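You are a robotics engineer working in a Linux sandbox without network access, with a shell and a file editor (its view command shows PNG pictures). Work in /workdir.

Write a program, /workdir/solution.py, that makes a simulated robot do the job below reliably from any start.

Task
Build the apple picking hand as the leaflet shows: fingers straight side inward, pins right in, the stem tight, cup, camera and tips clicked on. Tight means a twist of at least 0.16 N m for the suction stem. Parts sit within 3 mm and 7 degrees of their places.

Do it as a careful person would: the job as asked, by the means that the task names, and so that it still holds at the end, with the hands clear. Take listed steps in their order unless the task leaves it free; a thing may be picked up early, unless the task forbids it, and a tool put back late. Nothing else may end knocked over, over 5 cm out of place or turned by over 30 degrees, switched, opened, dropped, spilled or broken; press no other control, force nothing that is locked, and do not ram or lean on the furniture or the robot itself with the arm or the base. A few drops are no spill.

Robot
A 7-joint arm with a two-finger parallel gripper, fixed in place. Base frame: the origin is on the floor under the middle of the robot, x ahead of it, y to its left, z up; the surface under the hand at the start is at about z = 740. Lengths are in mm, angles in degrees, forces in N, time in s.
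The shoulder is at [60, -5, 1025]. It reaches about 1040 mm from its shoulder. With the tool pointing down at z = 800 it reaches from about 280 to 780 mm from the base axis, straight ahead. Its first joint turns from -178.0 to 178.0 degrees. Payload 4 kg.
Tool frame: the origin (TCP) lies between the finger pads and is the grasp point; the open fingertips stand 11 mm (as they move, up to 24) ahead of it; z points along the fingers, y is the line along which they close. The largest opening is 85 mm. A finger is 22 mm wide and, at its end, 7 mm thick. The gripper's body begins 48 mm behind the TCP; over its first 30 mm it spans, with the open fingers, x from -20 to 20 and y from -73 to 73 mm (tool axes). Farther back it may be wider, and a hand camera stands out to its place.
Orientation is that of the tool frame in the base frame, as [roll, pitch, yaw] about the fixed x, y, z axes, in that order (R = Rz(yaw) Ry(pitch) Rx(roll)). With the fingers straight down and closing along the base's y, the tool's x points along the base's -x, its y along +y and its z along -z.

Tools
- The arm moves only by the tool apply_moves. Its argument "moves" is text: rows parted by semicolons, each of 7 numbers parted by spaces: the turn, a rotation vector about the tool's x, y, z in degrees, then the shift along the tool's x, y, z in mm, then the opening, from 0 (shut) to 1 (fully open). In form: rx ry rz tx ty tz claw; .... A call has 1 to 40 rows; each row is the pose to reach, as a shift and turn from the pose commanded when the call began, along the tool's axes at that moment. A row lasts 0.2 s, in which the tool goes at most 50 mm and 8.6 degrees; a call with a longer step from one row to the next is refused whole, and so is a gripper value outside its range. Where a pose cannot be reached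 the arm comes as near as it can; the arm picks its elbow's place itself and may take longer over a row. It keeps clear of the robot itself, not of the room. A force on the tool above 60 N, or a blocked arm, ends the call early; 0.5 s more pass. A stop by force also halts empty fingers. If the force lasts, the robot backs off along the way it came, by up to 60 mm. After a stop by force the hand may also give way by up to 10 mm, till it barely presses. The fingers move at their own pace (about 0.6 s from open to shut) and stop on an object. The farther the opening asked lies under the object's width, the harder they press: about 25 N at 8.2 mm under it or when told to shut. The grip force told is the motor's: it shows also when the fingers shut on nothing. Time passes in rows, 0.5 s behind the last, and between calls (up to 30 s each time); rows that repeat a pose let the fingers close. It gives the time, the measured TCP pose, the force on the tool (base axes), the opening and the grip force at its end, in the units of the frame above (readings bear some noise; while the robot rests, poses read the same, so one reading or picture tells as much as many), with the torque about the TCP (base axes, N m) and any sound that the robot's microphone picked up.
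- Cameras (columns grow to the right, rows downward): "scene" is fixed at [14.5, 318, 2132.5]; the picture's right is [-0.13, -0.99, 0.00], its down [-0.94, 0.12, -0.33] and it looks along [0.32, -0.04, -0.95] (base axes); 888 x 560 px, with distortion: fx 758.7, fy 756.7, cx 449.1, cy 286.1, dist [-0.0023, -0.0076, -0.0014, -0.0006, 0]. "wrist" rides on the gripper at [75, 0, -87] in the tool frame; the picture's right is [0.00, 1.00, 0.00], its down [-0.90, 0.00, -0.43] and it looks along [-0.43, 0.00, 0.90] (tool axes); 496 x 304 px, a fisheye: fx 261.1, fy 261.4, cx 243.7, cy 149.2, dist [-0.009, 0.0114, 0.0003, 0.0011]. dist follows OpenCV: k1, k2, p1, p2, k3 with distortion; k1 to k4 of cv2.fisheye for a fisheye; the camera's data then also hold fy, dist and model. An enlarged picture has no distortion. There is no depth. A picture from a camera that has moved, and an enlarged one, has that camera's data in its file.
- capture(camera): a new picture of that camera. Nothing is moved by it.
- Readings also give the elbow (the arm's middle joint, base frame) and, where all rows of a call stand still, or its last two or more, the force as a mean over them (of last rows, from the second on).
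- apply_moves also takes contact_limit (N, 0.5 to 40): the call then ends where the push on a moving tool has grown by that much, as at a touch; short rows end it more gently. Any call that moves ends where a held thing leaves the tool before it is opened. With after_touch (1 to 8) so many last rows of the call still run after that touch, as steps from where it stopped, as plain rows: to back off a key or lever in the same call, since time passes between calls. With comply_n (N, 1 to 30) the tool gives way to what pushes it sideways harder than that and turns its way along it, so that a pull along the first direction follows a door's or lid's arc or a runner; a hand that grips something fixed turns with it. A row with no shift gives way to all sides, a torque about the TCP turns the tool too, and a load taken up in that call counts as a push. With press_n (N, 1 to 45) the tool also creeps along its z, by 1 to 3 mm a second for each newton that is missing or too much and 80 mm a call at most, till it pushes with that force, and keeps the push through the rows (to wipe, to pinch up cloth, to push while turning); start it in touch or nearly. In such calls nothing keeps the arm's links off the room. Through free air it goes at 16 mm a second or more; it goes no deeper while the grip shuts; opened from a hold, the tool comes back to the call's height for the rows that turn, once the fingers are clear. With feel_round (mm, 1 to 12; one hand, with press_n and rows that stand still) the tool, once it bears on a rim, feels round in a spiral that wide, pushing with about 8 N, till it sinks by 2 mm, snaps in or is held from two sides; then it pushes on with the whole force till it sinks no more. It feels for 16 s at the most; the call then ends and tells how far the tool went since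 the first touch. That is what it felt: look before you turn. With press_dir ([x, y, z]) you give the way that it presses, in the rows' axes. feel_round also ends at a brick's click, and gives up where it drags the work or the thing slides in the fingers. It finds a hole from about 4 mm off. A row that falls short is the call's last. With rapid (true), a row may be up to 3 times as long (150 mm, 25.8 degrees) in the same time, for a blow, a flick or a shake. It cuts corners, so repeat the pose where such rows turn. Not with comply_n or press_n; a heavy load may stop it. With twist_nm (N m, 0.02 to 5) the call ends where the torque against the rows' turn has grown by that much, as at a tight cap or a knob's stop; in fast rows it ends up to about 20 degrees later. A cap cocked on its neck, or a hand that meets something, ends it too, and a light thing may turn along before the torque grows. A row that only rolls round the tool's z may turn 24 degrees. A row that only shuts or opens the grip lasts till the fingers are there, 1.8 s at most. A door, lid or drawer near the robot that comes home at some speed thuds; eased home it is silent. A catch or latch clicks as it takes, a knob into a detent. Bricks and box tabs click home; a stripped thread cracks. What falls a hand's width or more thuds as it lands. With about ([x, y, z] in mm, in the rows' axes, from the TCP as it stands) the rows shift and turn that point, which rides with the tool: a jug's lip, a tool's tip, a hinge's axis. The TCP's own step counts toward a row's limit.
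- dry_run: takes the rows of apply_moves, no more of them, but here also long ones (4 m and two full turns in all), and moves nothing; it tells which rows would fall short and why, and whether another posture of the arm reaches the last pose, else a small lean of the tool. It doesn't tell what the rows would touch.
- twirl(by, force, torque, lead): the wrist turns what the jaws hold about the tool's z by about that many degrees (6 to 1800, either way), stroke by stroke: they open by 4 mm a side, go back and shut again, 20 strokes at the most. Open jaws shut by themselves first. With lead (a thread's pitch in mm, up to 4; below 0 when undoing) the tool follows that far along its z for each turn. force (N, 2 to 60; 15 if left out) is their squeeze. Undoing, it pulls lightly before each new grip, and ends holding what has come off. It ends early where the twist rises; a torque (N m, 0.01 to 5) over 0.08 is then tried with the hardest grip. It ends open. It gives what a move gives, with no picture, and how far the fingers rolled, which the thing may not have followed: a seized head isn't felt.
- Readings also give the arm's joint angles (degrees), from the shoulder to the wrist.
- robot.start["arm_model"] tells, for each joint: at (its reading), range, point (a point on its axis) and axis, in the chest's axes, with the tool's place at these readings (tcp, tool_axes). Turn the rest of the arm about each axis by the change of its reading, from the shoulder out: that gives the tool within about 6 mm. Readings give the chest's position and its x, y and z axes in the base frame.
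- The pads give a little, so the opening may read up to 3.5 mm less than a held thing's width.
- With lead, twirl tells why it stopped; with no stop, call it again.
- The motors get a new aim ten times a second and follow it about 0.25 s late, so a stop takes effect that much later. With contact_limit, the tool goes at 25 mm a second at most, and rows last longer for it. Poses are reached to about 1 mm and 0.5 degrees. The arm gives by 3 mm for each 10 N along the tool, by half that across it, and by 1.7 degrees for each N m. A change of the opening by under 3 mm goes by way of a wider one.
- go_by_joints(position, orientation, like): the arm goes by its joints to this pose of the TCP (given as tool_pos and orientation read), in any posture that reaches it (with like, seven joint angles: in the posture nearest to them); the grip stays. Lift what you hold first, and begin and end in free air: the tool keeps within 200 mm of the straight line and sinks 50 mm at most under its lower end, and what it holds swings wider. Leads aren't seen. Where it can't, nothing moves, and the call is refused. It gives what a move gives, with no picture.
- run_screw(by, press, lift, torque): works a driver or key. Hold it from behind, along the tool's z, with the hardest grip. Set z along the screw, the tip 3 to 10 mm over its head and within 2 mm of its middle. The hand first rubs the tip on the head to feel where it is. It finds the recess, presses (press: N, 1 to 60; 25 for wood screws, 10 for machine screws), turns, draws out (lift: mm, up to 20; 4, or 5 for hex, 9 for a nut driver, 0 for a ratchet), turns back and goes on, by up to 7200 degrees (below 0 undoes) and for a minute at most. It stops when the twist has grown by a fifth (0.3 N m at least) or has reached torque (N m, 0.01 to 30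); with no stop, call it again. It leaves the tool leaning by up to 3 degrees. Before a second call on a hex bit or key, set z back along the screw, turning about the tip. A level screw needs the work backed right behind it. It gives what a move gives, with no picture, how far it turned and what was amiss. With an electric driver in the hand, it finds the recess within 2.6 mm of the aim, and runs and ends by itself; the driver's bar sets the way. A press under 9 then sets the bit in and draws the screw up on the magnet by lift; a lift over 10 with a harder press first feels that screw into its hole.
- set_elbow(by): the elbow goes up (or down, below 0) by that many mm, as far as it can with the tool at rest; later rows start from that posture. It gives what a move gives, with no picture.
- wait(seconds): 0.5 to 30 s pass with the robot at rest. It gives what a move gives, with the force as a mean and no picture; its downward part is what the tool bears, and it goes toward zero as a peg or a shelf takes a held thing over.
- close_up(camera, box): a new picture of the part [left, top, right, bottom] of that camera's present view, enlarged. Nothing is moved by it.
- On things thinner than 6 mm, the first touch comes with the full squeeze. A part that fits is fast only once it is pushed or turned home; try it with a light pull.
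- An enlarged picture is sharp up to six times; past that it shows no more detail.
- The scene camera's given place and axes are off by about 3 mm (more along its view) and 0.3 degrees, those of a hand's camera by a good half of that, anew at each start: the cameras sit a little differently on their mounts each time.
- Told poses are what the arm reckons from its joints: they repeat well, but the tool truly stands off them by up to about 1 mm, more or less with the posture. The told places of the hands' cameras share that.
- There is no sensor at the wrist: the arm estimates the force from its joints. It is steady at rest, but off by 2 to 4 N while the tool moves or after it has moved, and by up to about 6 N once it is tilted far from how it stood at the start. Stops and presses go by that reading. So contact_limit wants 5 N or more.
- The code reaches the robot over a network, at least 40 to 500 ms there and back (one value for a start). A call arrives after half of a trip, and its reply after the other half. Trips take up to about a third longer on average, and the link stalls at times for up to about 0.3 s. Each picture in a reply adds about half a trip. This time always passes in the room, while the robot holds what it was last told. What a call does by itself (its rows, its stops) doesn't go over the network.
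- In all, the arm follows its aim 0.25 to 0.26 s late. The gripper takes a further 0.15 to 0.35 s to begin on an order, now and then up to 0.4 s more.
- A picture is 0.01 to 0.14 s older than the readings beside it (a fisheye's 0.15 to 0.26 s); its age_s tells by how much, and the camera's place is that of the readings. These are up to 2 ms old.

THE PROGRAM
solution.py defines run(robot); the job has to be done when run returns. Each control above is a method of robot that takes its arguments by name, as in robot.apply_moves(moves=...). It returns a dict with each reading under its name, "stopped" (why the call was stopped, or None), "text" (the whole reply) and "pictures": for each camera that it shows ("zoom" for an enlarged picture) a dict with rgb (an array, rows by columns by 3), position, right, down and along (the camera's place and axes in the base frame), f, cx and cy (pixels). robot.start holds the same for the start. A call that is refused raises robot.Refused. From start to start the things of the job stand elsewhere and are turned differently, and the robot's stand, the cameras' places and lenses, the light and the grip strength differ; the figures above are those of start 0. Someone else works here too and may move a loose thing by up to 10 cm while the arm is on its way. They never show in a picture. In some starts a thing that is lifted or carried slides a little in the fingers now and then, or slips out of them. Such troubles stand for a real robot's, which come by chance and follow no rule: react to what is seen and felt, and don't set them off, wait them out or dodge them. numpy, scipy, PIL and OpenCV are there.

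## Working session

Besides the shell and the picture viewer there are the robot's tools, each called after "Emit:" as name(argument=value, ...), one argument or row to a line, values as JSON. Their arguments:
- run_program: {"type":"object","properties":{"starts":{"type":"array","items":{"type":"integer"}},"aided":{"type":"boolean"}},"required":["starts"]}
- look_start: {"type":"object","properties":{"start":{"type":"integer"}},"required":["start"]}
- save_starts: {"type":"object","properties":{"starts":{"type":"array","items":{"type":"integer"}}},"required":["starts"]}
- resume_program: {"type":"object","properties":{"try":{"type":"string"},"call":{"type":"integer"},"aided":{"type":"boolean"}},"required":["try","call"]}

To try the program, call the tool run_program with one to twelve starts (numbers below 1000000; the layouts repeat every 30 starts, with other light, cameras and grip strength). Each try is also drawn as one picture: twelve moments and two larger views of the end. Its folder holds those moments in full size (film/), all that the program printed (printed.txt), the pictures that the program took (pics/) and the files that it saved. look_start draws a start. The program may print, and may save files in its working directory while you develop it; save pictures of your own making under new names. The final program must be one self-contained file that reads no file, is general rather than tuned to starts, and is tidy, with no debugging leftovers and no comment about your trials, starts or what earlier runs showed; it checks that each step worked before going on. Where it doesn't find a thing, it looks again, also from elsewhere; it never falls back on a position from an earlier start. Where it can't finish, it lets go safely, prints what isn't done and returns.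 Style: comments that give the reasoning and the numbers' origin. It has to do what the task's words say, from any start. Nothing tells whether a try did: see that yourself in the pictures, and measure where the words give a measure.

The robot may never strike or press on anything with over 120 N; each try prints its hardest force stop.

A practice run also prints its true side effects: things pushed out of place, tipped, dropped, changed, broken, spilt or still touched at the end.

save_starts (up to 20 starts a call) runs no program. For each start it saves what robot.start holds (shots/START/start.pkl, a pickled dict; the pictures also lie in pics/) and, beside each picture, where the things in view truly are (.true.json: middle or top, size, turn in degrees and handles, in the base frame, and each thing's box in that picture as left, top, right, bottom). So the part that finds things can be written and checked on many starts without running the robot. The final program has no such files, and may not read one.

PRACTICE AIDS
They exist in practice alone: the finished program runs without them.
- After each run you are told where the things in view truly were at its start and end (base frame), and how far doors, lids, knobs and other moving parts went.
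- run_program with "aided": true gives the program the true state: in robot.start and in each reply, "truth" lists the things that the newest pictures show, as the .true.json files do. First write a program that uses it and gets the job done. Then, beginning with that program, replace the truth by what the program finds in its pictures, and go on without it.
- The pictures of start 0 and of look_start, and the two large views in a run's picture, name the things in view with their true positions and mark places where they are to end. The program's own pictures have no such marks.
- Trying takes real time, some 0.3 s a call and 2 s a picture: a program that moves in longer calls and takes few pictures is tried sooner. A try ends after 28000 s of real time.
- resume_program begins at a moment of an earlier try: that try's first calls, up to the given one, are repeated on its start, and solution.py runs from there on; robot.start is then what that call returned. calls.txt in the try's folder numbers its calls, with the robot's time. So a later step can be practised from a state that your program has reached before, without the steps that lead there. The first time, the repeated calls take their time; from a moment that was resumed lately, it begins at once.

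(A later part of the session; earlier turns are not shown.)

Emit:
run_program(
  starts=[20,21,22,23,24,25,26,27,28,29],
)

```text
start 20: the program ran to its end; ended at 1101 s after 535 calls; force stops 0; side effects: picker tip on the floor; picture: runs/034_start20/film.png
truly, at the start (base frame, mm): picker finger middle [626.0, 341.0, 805.0], turned -90.0 degrees; locking pin middle [634.0, -44.0, 774.0], turned -75.0 degrees; picker finger middle [626.0, 291.0, 805.0], turned -90.0 degrees; locking pin middle [646.0, -93.0, 774.0], turned -75.0 degrees; picker finger middle [626.0, 241.0, 805.0], turned -90.0 degrees; locking pin middle [659.0, -141.0, 774.0], turned -75.0 degrees; air filter middle [677.0, 128.0, 753.0], turned -78.0 degrees; finger tip middle [483.0, 135.0, 752.0], turned -7.0 degrees; finger tip middle [513.0, 216.0, 752.0], turned 52.0 degrees; finger tip middle [448.0, 278.0, 752.0], turned -63.0 degrees; suction stem middle [441.0, 76.0, 758.0], turned 172.0 degrees; suction cup middle [539.0, -137.0, 759.0], turned 47.0 degrees; camera module middle [738.0, 12.0, 757.0], turned -162.0 degrees; camera holder middle [600.0, -220.0, 752.0], turned -90.0 degrees
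truly, at the end (base frame, mm): picker finger middle [626.0, 156.0, 845.0], turned 60.0 degrees; locking pin middle [547.0, 110.0, 802.0], turned -84.0 degrees; picker finger middle [548.0, 110.0, 845.0], turned -180.0 degrees; picker finger middle [626.0, 65.0, 845.0], turned -60.0 degrees; locking pin middle [627.0, 156.0, 802.0], turned 151.0 degrees; finger tip middle [623.0, 150.0, 899.0], turned -16.0 degrees; finger tip middle [-206.0, 647.0, 10.0], turned 104.0 degrees; finger tip middle [623.0, 71.0, 899.0], turned -62.0 degrees; suction stem middle [600.0, 110.0, 835.0], turned 179.0 degrees; suction cup middle [600.0, 110.0, 861.0], turned 55.0 degrees; camera module middle [645.0, 111.0, 812.0], turned -90.0 degrees; finger holder middle [626.0, 298.0, 754.0], turned -90.0 degrees
[533] FAILED no finger tip was found

start 21: the program ran to its end; ended at 902 s after 417 calls; force stops 0; side effects: none; picture: runs/034_start21/film.png
truly, at the start (base frame, mm): picker finger middle [638.0, 482.0, 805.0], turned -94.0 degrees; locking pin middle [585.0, 131.0, 774.0], turned -60.0 degrees; picker finger middle [634.0, 432.0, 805.0], turned -94.0 degrees; locking pin middle [610.0, 88.0, 774.0], turned -60.0 degrees; picker finger middle [631.0, 382.0, 805.0], turned -94.0 degrees; locking pin middle [635.0, 44.0, 774.0], turned -60.0 degrees; air filter middle [373.0, -92.0, 753.0], turned -26.0 degrees; finger tip middle [534.0, 435.0, 752.0], turned 46.0 degrees; finger tip middle [462.0, 471.0, 752.0], turned -141.0 degrees; finger tip middle [407.0, 454.0, 752.0], turned -122.0 degrees; suction stem middle [425.0, 99.0, 758.0], turned -37.0 degrees; suction cup middle [451.0, -22.0, 759.0], turned 90.0 degrees; camera module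 middle [572.0, -85.0, 757.0], turned -94.0 degrees; pin holder middle [605.0, 85.0, 762.0], turned -60.0 degrees; camera holder middle [533.0, -88.0, 752.0], turned -106.0 degrees
truly, at the end (base frame, mm): picker finger middle [576.0, 306.0, 845.0], turned 60.0 degrees; locking pin middle [497.0, 260.0, 802.0], turned 105.0 degrees; picker finger middle [497.0, 261.0, 845.0], turned 180.0 degrees; locking pin middle [576.0, 214.0, 802.0], turned 34.0 degrees; picker finger middle [576.0, 214.0, 845.0], turned -60.0 degrees; locking pin middle [576.0, 306.0, 802.0], turned -26.0 degrees; finger tip middle [573.0, 300.0, 899.0], turned 46.0 degrees; finger tip middle [573.0, 220.0, 899.0], turned -136.0 degrees; finger tip middle [504.0, 260.0, 899.0], turned -121.0 degrees; suction stem middle [550.0, 260.0, 835.0], turned -33.0 degrees; suction cup middle [550.0, 260.0, 861.0], turned 90.0 degrees; camera module middle [595.0, 261.0, 811.0], turned -90.0 degrees; pin holder middle [605.0, 86.0, 762.0], turned -60.0 degrees; leaflet middle [813.0, 319.0, 873.0], turned -81.0 degrees; finger holder middle [635.0, 439.0, 754.0], turned -93.0 degrees; camera holder middle [533.0, -88.0, 752.0], turned -106.0 degrees

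start 22: the program ran to its end; ended at 935 s after 413 calls; force stops 0; side effects: none; picture: runs/034_start22/film.png
truly, at the start (base frame, mm): picker finger middle [537.0, 457.0, 805.0], turned -67.0 degrees; locking pin middle [613.0, 2.0, 774.0], turned -77.0 degrees; picker finger middle [556.0, 411.0, 805.0], turned -67.0 degrees; locking pin middle [624.0, -47.0, 774.0], turned -77.0 degrees; picker finger middle [575.0, 365.0, 805.0], turned -67.0 degrees; locking pin middle [635.0, -96.0, 774.0], turned -77.0 degrees; air filter middle [471.0, 40.0, 753.0], turned -58.0 degrees; finger tip middle [642.0, 212.0, 752.0], turned 156.0 degrees; finger tip middle [478.0, 212.0, 752.0], turned -119.0 degrees; finger tip middle [374.0, 367.0, 752.0], turned -84.0 degrees; suction stem middle [476.0, 120.0, 758.0], turned 103.0 degrees; suction cup middle [464.0, -21.0, 759.0], turned -13.0 degrees; camera module middle [518.0, -125.0, 757.0], turned -170.0 degrees; pin holder middle [619.0, -48.0, 762.0], turned -77.0 degrees
truly, at the end (base frame, mm): picker finger middle [576.0, 205.0, 845.0], turned 60.0 degrees; locking pin middle [497.0, 160.0, 802.0], turned 90.0 degrees; picker finger middle [498.0, 160.0, 845.0], turned -180.0 degrees; locking pin middle [577.0, 113.0, 802.0], turned 30.0 degrees; picker finger middle [576.0, 114.0, 845.0], turned -60.0 degrees; locking pin middle [576.0, 206.0, 802.0], turned 152.0 degrees; finger tip middle [573.0, 120.0, 899.0], turned 156.0 degrees; finger tip middle [504.0, 160.0, 899.0], turned -149.0 degrees; finger tip middle [573.0, 200.0, 899.0], turned -16.0 degrees; suction stem middle [550.0, 160.0, 835.0], turned 101.0 degrees; suction cup middle [550.0, 160.0, 861.0], turned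 2.0 degrees; camera module middle [595.0, 160.0, 811.0], turned -90.0 degrees; leaflet middle [794.0, 219.0, 873.0], turned -87.0 degrees; pin holder middle [619.0, -48.0, 762.0], turned -77.0 degrees; camera holder middle [550.0, -170.0, 752.0], turned -90.0 degrees; finger holder middle [554.0, 417.0, 754.0], turned -67.0 degrees

start 23: the program ran to its end; ended at 2017 s after 719 calls; force stops 0; side effects: none; picture: runs/034_start23/film.png
truly, at the start (base frame, mm): picker finger middle [805.0, -206.0, 805.0], turned -127.0 degrees; locking pin middle [608.0, -449.0, 774.0], turned -156.0 degrees; picker finger middle [775.0, -246.0, 805.0], turned -127.0 degrees; locking pin middle [562.0, -469.0, 774.0], turned -156.0 degrees; picker finger middle [745.0, -286.0, 805.0], turned -127.0 degrees; locking pin middle [517.0, -489.0, 774.0], turned -156.0 degrees; air filter middle [621.0, -192.0, 753.0], turned -140.0 degrees; finger tip middle [512.0, -196.0, 752.0], turned -120.0 degrees; finger tip middle [664.0, -262.0, 752.0], turned -129.0 degrees; finger tip middle [583.0, -109.0, 752.0], turned -73.0 degrees; suction stem middle [476.0, -347.0, 758.0], turned 97.0 degrees; suction cup middle [459.0, -589.0, 759.0], turned 134.0 degrees; camera module middle [284.0, -532.0, 757.0], turned -22.0 degrees
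truly, at the end (base frame, mm): picker finger middle [536.0, -310.0, 845.0], turned 135.0 degrees; locking pin middle [624.0, -333.0, 802.0], turned 103.0 degrees; picker finger middle [624.0, -333.0, 845.0], turned 15.0 degrees; locking pin middle [559.0, -398.0, 802.0], turned -16.0 degrees; picker finger middle [559.0, -397.0, 845.0], turned -105.0 degrees; locking pin middle [535.0, -309.0, 802.0], turned -135.0 degrees; finger tip middle [561.0, -391.0, 899.0], turned -119.0 degrees; finger tip middle [617.0, -335.0, 899.0], turned 11.0 degrees; finger tip middle [540.0, -314.0, 899.0], turned -72.0 degrees; suction stem middle [573.0, -347.0, 835.0], turned 140.0 degrees; suction cup middle [573.0, -347.0, 861.0], turned 134.0 degrees; camera module middle [605.0, -378.0, 811.0], turned 45.0 degrees; pin holder middle [559.0, -470.0, 762.0], turned -156.0 degrees; camera holder middle [339.0, -580.0, 752.0], turned -135.0 degrees; leaflet middle [805.0, -478.0, 873.0], turned -131.0 degrees
[716] FAILED the finger tip is no longer where it was

start 24: the program ran to its end; ended at 982 s after 455 calls; force stops 0; side effects: none; picture: runs/034_start24/film.png
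truly, at the start (base frame, mm): picker finger middle [602.0, 413.0, 805.0], turned -75.0 degrees; locking pin middle [648.0, 94.0, 774.0], turned -102.0 degrees; picker finger middle [615.0, 365.0, 805.0], turned -75.0 degrees; locking pin middle [638.0, 45.0, 774.0], turned -102.0 degrees; picker finger middle [628.0, 317.0, 805.0], turned -75.0 degrees; locking pin middle [628.0, -4.0, 774.0], turned -102.0 degrees; air filter middle [420.0, 226.0, 753.0], turned 171.0 degrees; finger tip middle [525.0, 347.0, 752.0], turned -137.0 degrees; finger tip middle [500.0, 429.0, 752.0], turned -19.0 degrees; finger tip middle [560.0, 535.0, 752.0], turned 9.0 degrees; suction stem middle [393.0, 140.0, 758.0], turned 35.0 degrees; suction cup middle [465.0, 80.0, 759.0], turned 8.0 degrees; camera module middle [736.0, -53.0, 757.0], turned -179.0 degrees; pin holder middle [633.0, 46.0, 762.0], turned -102.0 degrees; camera holder middle [600.0, -120.0, 752.0], turned -90.0 degrees; finger holder middle [613.0, 371.0, 754.0], turned -75.0 degrees
truly, at the end (base frame, mm): picker finger middle [626.0, 255.0, 845.0], turned 60.0 degrees; locking pin middle [626.0, 257.0, 802.0], turned -34.0 degrees; picker finger middle [547.0, 210.0, 845.0], turned 180.0 degrees; locking pin middle [547.0, 210.0, 802.0], turned -90.0 degrees; picker finger middle [626.0, 165.0, 845.0], turned -60.0 degrees; locking pin middle [627.0, 164.0, 802.0], turned 32.0 degrees; finger tip middle [554.0, 210.0, 899.0], turned -137.0 degrees; finger tip middle [623.0, 250.0, 899.0], turned -19.0 degrees; finger tip middle [623.0, 171.0, 899.0], turned 10.0 degrees; suction stem middle [600.0, 210.0, 835.0], turned 37.0 degrees; suction cup middle [600.0, 210.0, 861.0], turned -71.0 degrees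; camera module middle [645.0, 211.0, 811.0], turned -90.0 degrees; pin holder middle [634.0, 47.0, 762.0], turned -102.0 degrees; leaflet middle [831.0, 284.0, 873.0], turned -79.0 degrees; finger holder middle [613.0, 371.0, 754.0], turned -75.0 degrees; camera holder middle [600.0, -120.0, 752.0], turned -90.0 degrees

start 25: the program ran to its end; ended at 1045 s after 422 calls; force stops 0; side effects: none; picture: runs/034_start25/film.png
truly, at the start (base frame, mm): picker finger middle [641.0, 399.0, 805.0], turned -84.0 degrees; locking pin middle [616.0, 16.0, 774.0], turned -86.0 degrees; picker finger middle [647.0, 349.0, 805.0], turned -84.0 degrees; locking pin middle [620.0, -34.0, 774.0], turned -86.0 degrees; picker finger middle [652.0, 300.0, 805.0], turned -84.0 degrees; locking pin middle [623.0, -84.0, 774.0], turned -86.0 degrees; air filter middle [451.0, 161.0, 753.0], turned 90.0 degrees; finger tip middle [673.0, 208.0, 752.0], turned 62.0 degrees; finger tip middle [504.0, 304.0, 752.0], turned 169.0 degrees; finger tip middle [536.0, 363.0, 752.0], turned 13.0 degrees; suction stem middle [460.0, 118.0, 758.0], turned -173.0 degrees; suction cup middle [474.0, -27.0, 759.0], turned 13.0 degrees; camera module middle [532.0, -235.0, 757.0], turned -5.0 degrees
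truly, at the end (base frame, mm): picker finger middle [626.0, 156.0, 845.0], turned 60.0 degrees; locking pin middle [547.0, 110.0, 802.0], turned -90.0 degrees; picker finger middle [626.0, 65.0, 845.0], turned -60.0 degrees; locking pin middle [627.0, 64.0, 802.0], turned 30.0 degrees; picker finger middle [547.0, 110.0, 845.0], turned -180.0 degrees; finger tip middle [623.0, 70.0, 899.0], turned 60.0 degrees; finger tip middle [554.0, 110.0, 899.0], turned -130.0 degrees; finger tip middle [623.0, 150.0, 899.0], turned 12.0 degrees; suction stem middle [600.0, 110.0, 835.0], turned -171.0 degrees; suction cup middle [600.0, 110.0, 861.0], turned -28.0 degrees; camera module middle [645.0, 110.0, 811.0], turned -90.0 degrees; pin holder middle [615.0, -34.0, 762.0], turned -86.0 degrees; leaflet middle [840.0, 165.0, 873.0], turned -84.0 degrees; camera holder middle [600.0, -220.0, 752.0], turned -90.0 degrees; finger holder middle [646.0, 356.0, 754.0], turned -84.0 degrees

start 26: the program ran to its end; ended at 1449 s after 614 calls; force stops 0; side effects: none; picture: runs/034_start26/film.png
truly, at the start (base frame, mm): picker finger middle [644.0, 398.0, 805.0], turned -99.0 degrees; locking pin middle [599.0, 79.0, 774.0], turned -61.0 degrees; picker finger middle [635.0, 349.0, 805.0], turned -99.0 degrees; locking pin middle [623.0, 35.0, 774.0], turned -61.0 degrees; picker finger middle [627.0, 299.0, 805.0], turned -99.0 degrees; locking pin middle [648.0, -9.0, 774.0], turned -61.0 degrees; air filter middle [725.0, 299.0, 753.0], turned -156.0 degrees; finger tip middle [544.0, 303.0, 752.0], turned -96.0 degrees; finger tip middle [544.0, 369.0, 752.0], turned 67.0 degrees; finger tip middle [532.0, 542.0, 752.0], turned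 -103.0 degrees; suction stem middle [499.0, 193.0, 758.0], turned -28.0 degrees; suction cup middle [475.0, -47.0, 759.0], turned -16.0 degrees; camera module middle [657.0, -132.0, 757.0], turned 169.0 degrees; pin holder middle [619.0, 32.0, 762.0], turned -61.0 degrees; camera holder middle [600.0, -120.0, 752.0], turned -90.0 degrees
truly, at the end (base frame, mm): picker finger middle [547.0, 210.0, 845.0], turned -180.0 degrees; locking pin middle [627.0, 256.0, 802.0], turned 150.0 degrees; picker finger middle [626.0, 255.0, 845.0], turned 60.0 degrees; locking pin middle [547.0, 211.0, 802.0], turned -90.0 degrees; picker finger middle [627.0, 165.0, 845.0], turned -60.0 degrees; finger tip middle [623.0, 250.0, 899.0], turned -113.0 degrees; finger tip middle [623.0, 170.0, 899.0], turned -100.0 degrees; finger tip middle [554.0, 210.0, 899.0], turned -104.0 degrees; suction stem middle [600.0, 210.0, 835.0], turned -21.0 degrees; suction cup middle [600.0, 210.0, 861.0], turned -16.0 degrees; camera module middle [645.0, 210.0, 813.0], turned -90.0 degrees; finger holder middle [636.0, 355.0, 754.0], turned -99.0 degrees; pin holder middle [619.0, 32.0, 762.0], turned -61.0 degrees; leaflet middle [848.0, 240.0, 873.0], turned -89.0 degrees; camera holder middle [600.0, -120.0, 752.0], turned -90.0 degrees

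start 27: the program ran to its end; ended at 1380 s after 531 calls; force stops 0; side effects: none; picture: runs/034_start27/film.png
truly, at the start (base frame, mm): picker finger middle [622.0, 432.0, 805.0], turned -92.0 degrees; locking pin middle [602.0, 67.0, 774.0], turned -87.0 degrees; picker finger middle [620.0, 382.0, 805.0], turned -92.0 degrees; locking pin middle [605.0, 17.0, 774.0], turned -87.0 degrees; picker finger middle [618.0, 332.0, 805.0], turned -92.0 degrees; locking pin middle [608.0, -33.0, 774.0], turned -87.0 degrees; air filter middle [709.0, -172.0, 753.0], turned 139.0 degrees; finger tip middle [605.0, 261.0, 752.0], turned 79.0 degrees; finger tip middle [355.0, 340.0, 752.0], turned 61.0 degrees; finger tip middle [382.0, 454.0, 752.0], turned 95.0 degrees; suction stem middle [348.0, 112.0, 758.0], turned -56.0 degrees; suction cup middle [404.0, -75.0, 759.0], turned -92.0 degrees; camera module middle [414.0, 133.0, 757.0], turned 125.0 degrees; pin holder middle [600.0, 17.0, 762.0], turned -87.0 degrees; leaflet middle [784.0, 87.0, 873.0], turned -86.0 degrees; finger holder middle [620.0, 388.0, 754.0], turned -92.0 degrees
truly, at the end (base frame, mm): picker finger middle [576.0, 206.0, 845.0], turned 60.0 degrees; locking pin middle [576.0, 114.0, 802.0], turned 28.0 degrees; picker finger middle [498.0, 160.0, 845.0], turned -180.0 degrees; locking pin middle [497.0, 160.0, 802.0], turned -94.0 degrees; picker finger middle [576.0, 115.0, 845.0], turned -60.0 degrees; locking pin middle [576.0, 207.0, 802.0], turned 151.0 degrees; finger tip middle [504.0, 160.0, 899.0], turned -177.0 degrees; finger tip middle [573.0, 200.0, 899.0], turned 60.0 degrees; finger tip middle [573.0, 121.0, 899.0], turned 95.0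 degrees; suction stem middle [550.0, 160.0, 835.0], turned -47.0 degrees; suction cup middle [550.0, 160.0, 861.0], turned -93.0 degrees; camera module middle [595.0, 161.0, 811.0], turned 90.0 degrees; pin holder middle [600.0, 17.0, 762.0], turned -87.0 degrees; leaflet middle [784.0, 87.0, 873.0], turned -86.0 degrees; camera holder middle [550.0, -170.0, 752.0], turned -90.0 degrees; finger holder middle [621.0, 388.0, 754.0], turned -92.0 degrees

start 28: the program ran to its end; ended at 1633 s after 650 calls; force stops 0; side effects: none; picture: runs/034_start28/film.png
truly, at the start (base frame, mm): picker finger middle [656.0, 571.0, 805.0], turned -94.0 degrees; locking pin middle [739.0, 187.0, 774.0], turned -97.0 degrees; picker finger middle [653.0, 521.0, 805.0], turned -94.0 degrees; locking pin middle [733.0, 138.0, 774.0], turned -97.0 degrees; picker finger middle [650.0, 471.0, 805.0], turned -94.0 degrees; locking pin middle [727.0, 88.0, 774.0], turned -97.0 degrees; air filter middle [631.0, 404.0, 753.0], turned 84.0 degrees; finger tip middle [587.0, 181.0, 752.0], turned 130.0 degrees; finger tip middle [532.0, 272.0, 752.0], turned -53.0 degrees; finger tip middle [487.0, 462.0, 752.0], turned 169.0 degrees; suction stem middle [629.0, 64.0, 758.0], turned 13.0 degrees; suction cup middle [436.0, 72.0, 759.0], turned 107.0 degrees; camera module middle [700.0, -76.0, 757.0], turned 4.0 degrees; camera holder middle [650.0, -70.0, 752.0], turned -90.0 degrees
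truly, at the end (base frame, mm): picker finger middle [676.0, 215.0, 845.0], turned -60.0 degrees; locking pin middle [677.0, 307.0, 802.0], turned 154.0 degrees; picker finger middle [597.0, 261.0, 845.0], turned -180.0 degrees; locking pin middle [597.0, 261.0, 802.0], turned 95.0 degrees; picker finger middle [677.0, 306.0, 845.0], turned 60.0 degrees; locking pin middle [677.0, 214.0, 802.0], turned -146.0 degrees; finger tip middle [604.0, 261.0, 899.0], turned 132.0 degrees; finger tip middle [673.0, 300.0, 899.0], turned -109.0 degrees; finger tip middle [673.0, 220.0, 899.0], turned 109.0 degrees; suction stem middle [650.0, 260.0, 835.0], turned 21.0 degrees; suction cup middle [650.0, 260.0, 861.0], turned 107.0 degrees; camera module middle [695.0, 261.0, 811.0], turned 90.0 degrees; pin holder middle [727.0, 134.0, 762.0], turned -97.0 degrees; leaflet middle [913.0, 213.0, 873.0], turned -83.0 degrees; finger holder middle [654.0, 528.0, 754.0], turned -94.0 degrees; camera holder middle [650.0, -70.0, 752.0], turned -90.0 degrees

start 29: the program ran to its end; ended at 1066 s after 460 calls; force stops 0; side effects: none; picture: runs/034_start29/film.png
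truly, at the start (base frame, mm): picker finger middle [636.0, 324.0, 805.0], turned -68.0 degrees; locking pin middle [656.0, -29.0, 774.0], turned -82.0 degrees; picker finger middle [654.0, 277.0, 805.0], turned -68.0 degrees; locking pin middle [663.0, -79.0, 774.0], turned -82.0 degrees; picker finger middle [673.0, 231.0, 805.0], turned -68.0 degrees; locking pin middle [670.0, -128.0, 774.0], turned -82.0 degrees; air filter middle [380.0, 279.0, 753.0], turned -111.0 degrees; finger tip middle [458.0, 108.0, 752.0], turned -42.0 degrees; finger tip middle [424.0, 231.0, 752.0], turned -77.0 degrees; finger tip middle [581.0, 410.0, 752.0], turned -61.0 degrees; suction stem middle [477.0, 53.0, 758.0], turned 57.0 degrees; suction cup middle [417.0, -22.0, 759.0], turned -29.0 degrees; camera module middle [678.0, 76.0, 757.0], turned 131.0 degrees; pin holder middle [658.0, -80.0, 762.0], turned -82.0 degrees
truly, at the end (base frame, mm): picker finger middle [626.0, 156.0, 845.0], turned 60.0 degrees; locking pin middle [547.0, 110.0, 802.0], turned -90.0 degrees; picker finger middle [547.0, 111.0, 845.0], turned -180.0 degrees; picker finger middle [626.0, 65.0, 845.0], turned -60.0 degrees; locking pin middle [626.0, 156.0, 802.0], turned -31.0 degrees; finger tip middle [623.0, 150.0, 899.0], turned -53.0 degrees; finger tip middle [554.0, 111.0, 899.0], turned -77.0 degrees; finger tip middle [623.0, 71.0, 899.0], turned -91.0 degrees; suction stem middle [600.0, 110.0, 835.0], turned -35.0 degrees; suction cup middle [600.0, 110.0, 861.0], turned -29.0 degrees; camera module middle [645.0, 110.0, 811.0], turned 90.0 degrees; pin holder middle [658.0, -79.0, 762.0], turned -82.0 degrees; leaflet middle [885.0, 100.0, 873.0], turned -82.0 degrees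; finger holder middle [652.0, 284.0, 754.0], turned -68.0 degrees; camera holder middle [600.0, -220.0, 752.0], turned -90.0 degrees
```

```bash
cd /workdir/dev; ls; cat lg.sh; cat build.sh; wc -l src/*.py; ./lg.sh 034_start23 | tail -60
```

```text
base.py
build.sh
cal0.pkl
col.py
crop.py
dimfit.py
e1.py
e2.py
e3.py
e4.py
e5.py
e6.py
e7.py
e8.py
ed.py
f1.py
f2.py
f3.py
final_028.py
geom_old.py
lg.sh
lib.py
mont.py
rect.py
replay.py
show.py
src
src_016
src_018
src_023
src_025
src_027
src_031
stats.py
t.py
t10.py
t11.py
t12.py
t13.py
t14.py
t15.py
t16.py
t17.py
t18.py
t19.py
t20.py
t21.py
t22.py
t23.py
t24.py
t25.py
t26.py
t27.py
t28.py
t29.py
t30.py
t31.py
t32.py
t33.py
t34.py
t35.py
t5.py
t6.py
t7.py
t8.py
t9.py
tail.py
tc.py
tf.py
tg.py
tg0.py
th.py
tn.py
tp.py
ts.py
tt.py
tt0.py
worst.py
x_drop.py
x_flip.py
x_pin.py
x_pin2.py
x_pin3.py
#!/bin/bash
# lg.sh RUN FROM TO : log lines between calls ; lg.sh RUN : summary
d=$(ls -d /workdir/runs/*$1 | tail -1)
if [ -z "$2" ]; then awk -v P="${P:-TUMBLED|FAULT|DRAW|INSERT|SAY|RAKE|SLIDE}" '/^  /{n=$1} $0 ~ "^(" P ")" {if ($0==last) c++; else {if (c) print "   x" c+1; c=0; print n, $0}; last=$0}' $d/log.txt | tr -s ' ' | sed "s/Trying again, since //; s/array//g; s/[',()]//g" | cut -c1-130
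else awk -v a=$2 -v b=$3 '/^  /{n=$1} n>=a&&n<=b' $d/log.txt | tr -s ' ' | sed "s/'//g; s/apply {moves: /mv{/; s/contact_limit/cl/; s/stopped in row \([0-9]*\): the force on the tool changed.*/CONTACT \1/; s/close_up {camera: \([a-z]*\), box: \[\([0-9]*\).*/pic \1 \2/; s/,//g; s/ q \[[^]]*\]//" | cut -c1-${W:-190}; fi
#!/bin/bash
cd /workdir/dev
if [ "$1" = final ]; then cat src/*.py > ../solution.py; else cat src/*.py tail.py $1 > ../solution.py; fi
python3 -c "import ast;ast.parse(open('../solution.py').read())" && wc -l ../solution.py
   229 src/10_geom.py
   180 src/20_models.py
   315 src/30_vision.py
   355 src/40_world.py
   256 src/50_arm.py
   313 src/60_plan.py
   635 src/70_task.py
  2283 total
24 INSERT air filter True []
37 FAULT suction stem [ 572. -347. 905.]
40 SAY the suction stem slipped out of the fingers.
51 TUMBLED suction stem [ 544. -355. 759.] 0.73 [ 572.5 -346.8 840.9] axis [-0. 0. 1.] low 83.9 False
65 INSERT suction stem True []
96 INSERT suction cup True [snap]
115 INSERT camera True [snap]
135 INSERT finger True []
 x4
221 DRAW [-0.43 0.45 0.15] 0.80
229 INSERT pin True []
235 SLIDE [ 46.95 -42.37 0. ] post -0.0 tilt 5 roll -23 cost 0.3 0.2 40
255 DRAW [-0.17 0.33 -0.08] 0.84
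264 INSERT pin True []
280 DRAW [0.02 0.08 0.03] 0.81
282 FAULT pin [ 669. -344. 931.]
285 SAY the pin slipped out of the fingers.
335 INSERT pin True []
341 SLIDE [-42.85 38.99 -0.01] post -0.0 tilt 5 roll -18 cost 0.3 0.7 40
368 INSERT finger tip True [snap]
 x2
401 FAULT finger tip [ 619. -329. 942.]
404 SAY the finger tip slipped out of the fingers.
443 INSERT finger tip False []
444 SAY the finger tip did not go in.
453 INSERT finger tip False []
454 SAY the finger tip did not go in.
463 INSERT finger tip False []
464 SAY the finger tip did not go in.
497 INSERT finger tip True [snap]
504 SAY the finger tip is not on its seat.
516 TUMBLED finger tip [ 558. -300. 759.] 0.99 [ 617.3 -335.2 897.6] axis [-0. -0. 1.] low 147.0 True
523 SAY the finger tip stands 2.4 mm proud and leans by 1 degrees.
532 TUMBLED finger tip [ 583. -395. 759.] 0.99 [ 617.4 -335.3 897.7] axis [0. 0. 1.] low 147.1 True
539 SAY the finger tip stands 2.0 mm proud and leans by 1 degrees.
546 TUMBLED finger tip [ 738. -233. 751.] None
558 TUMBLED finger tip [ 671. -377. 751.] 0.99 [ 617.6 -335.3 897.7] axis [-0.01 0.  0.98] low 147.2 True
565 SAY the finger tip is not on its seat.
575 TUMBLED finger tip [ 450. -370. 748.] None
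585 TUMBLED finger tip [ 710. -218. 751.] None
594 SAY the finger tip is no longer where it was.
 x4
637 TUMBLED finger tip [ 671. -376. 751.] None
645 TUMBLED finger tip [ 443. -504. 751.] None
654 SAY the finger tip is no longer where it was.
667 TUMBLED finger tip [ 671. -376. 751.] None
675 TUMBLED finger tip [ 443. -504. 751.] None
686 SAY the finger tip is no longer where it was.
 x3
716 SAY FAILED the finger tip is no longer where it was
718 SAY The hand is built.
719 SAY calls 719 sim 2016.3 real 1861
```

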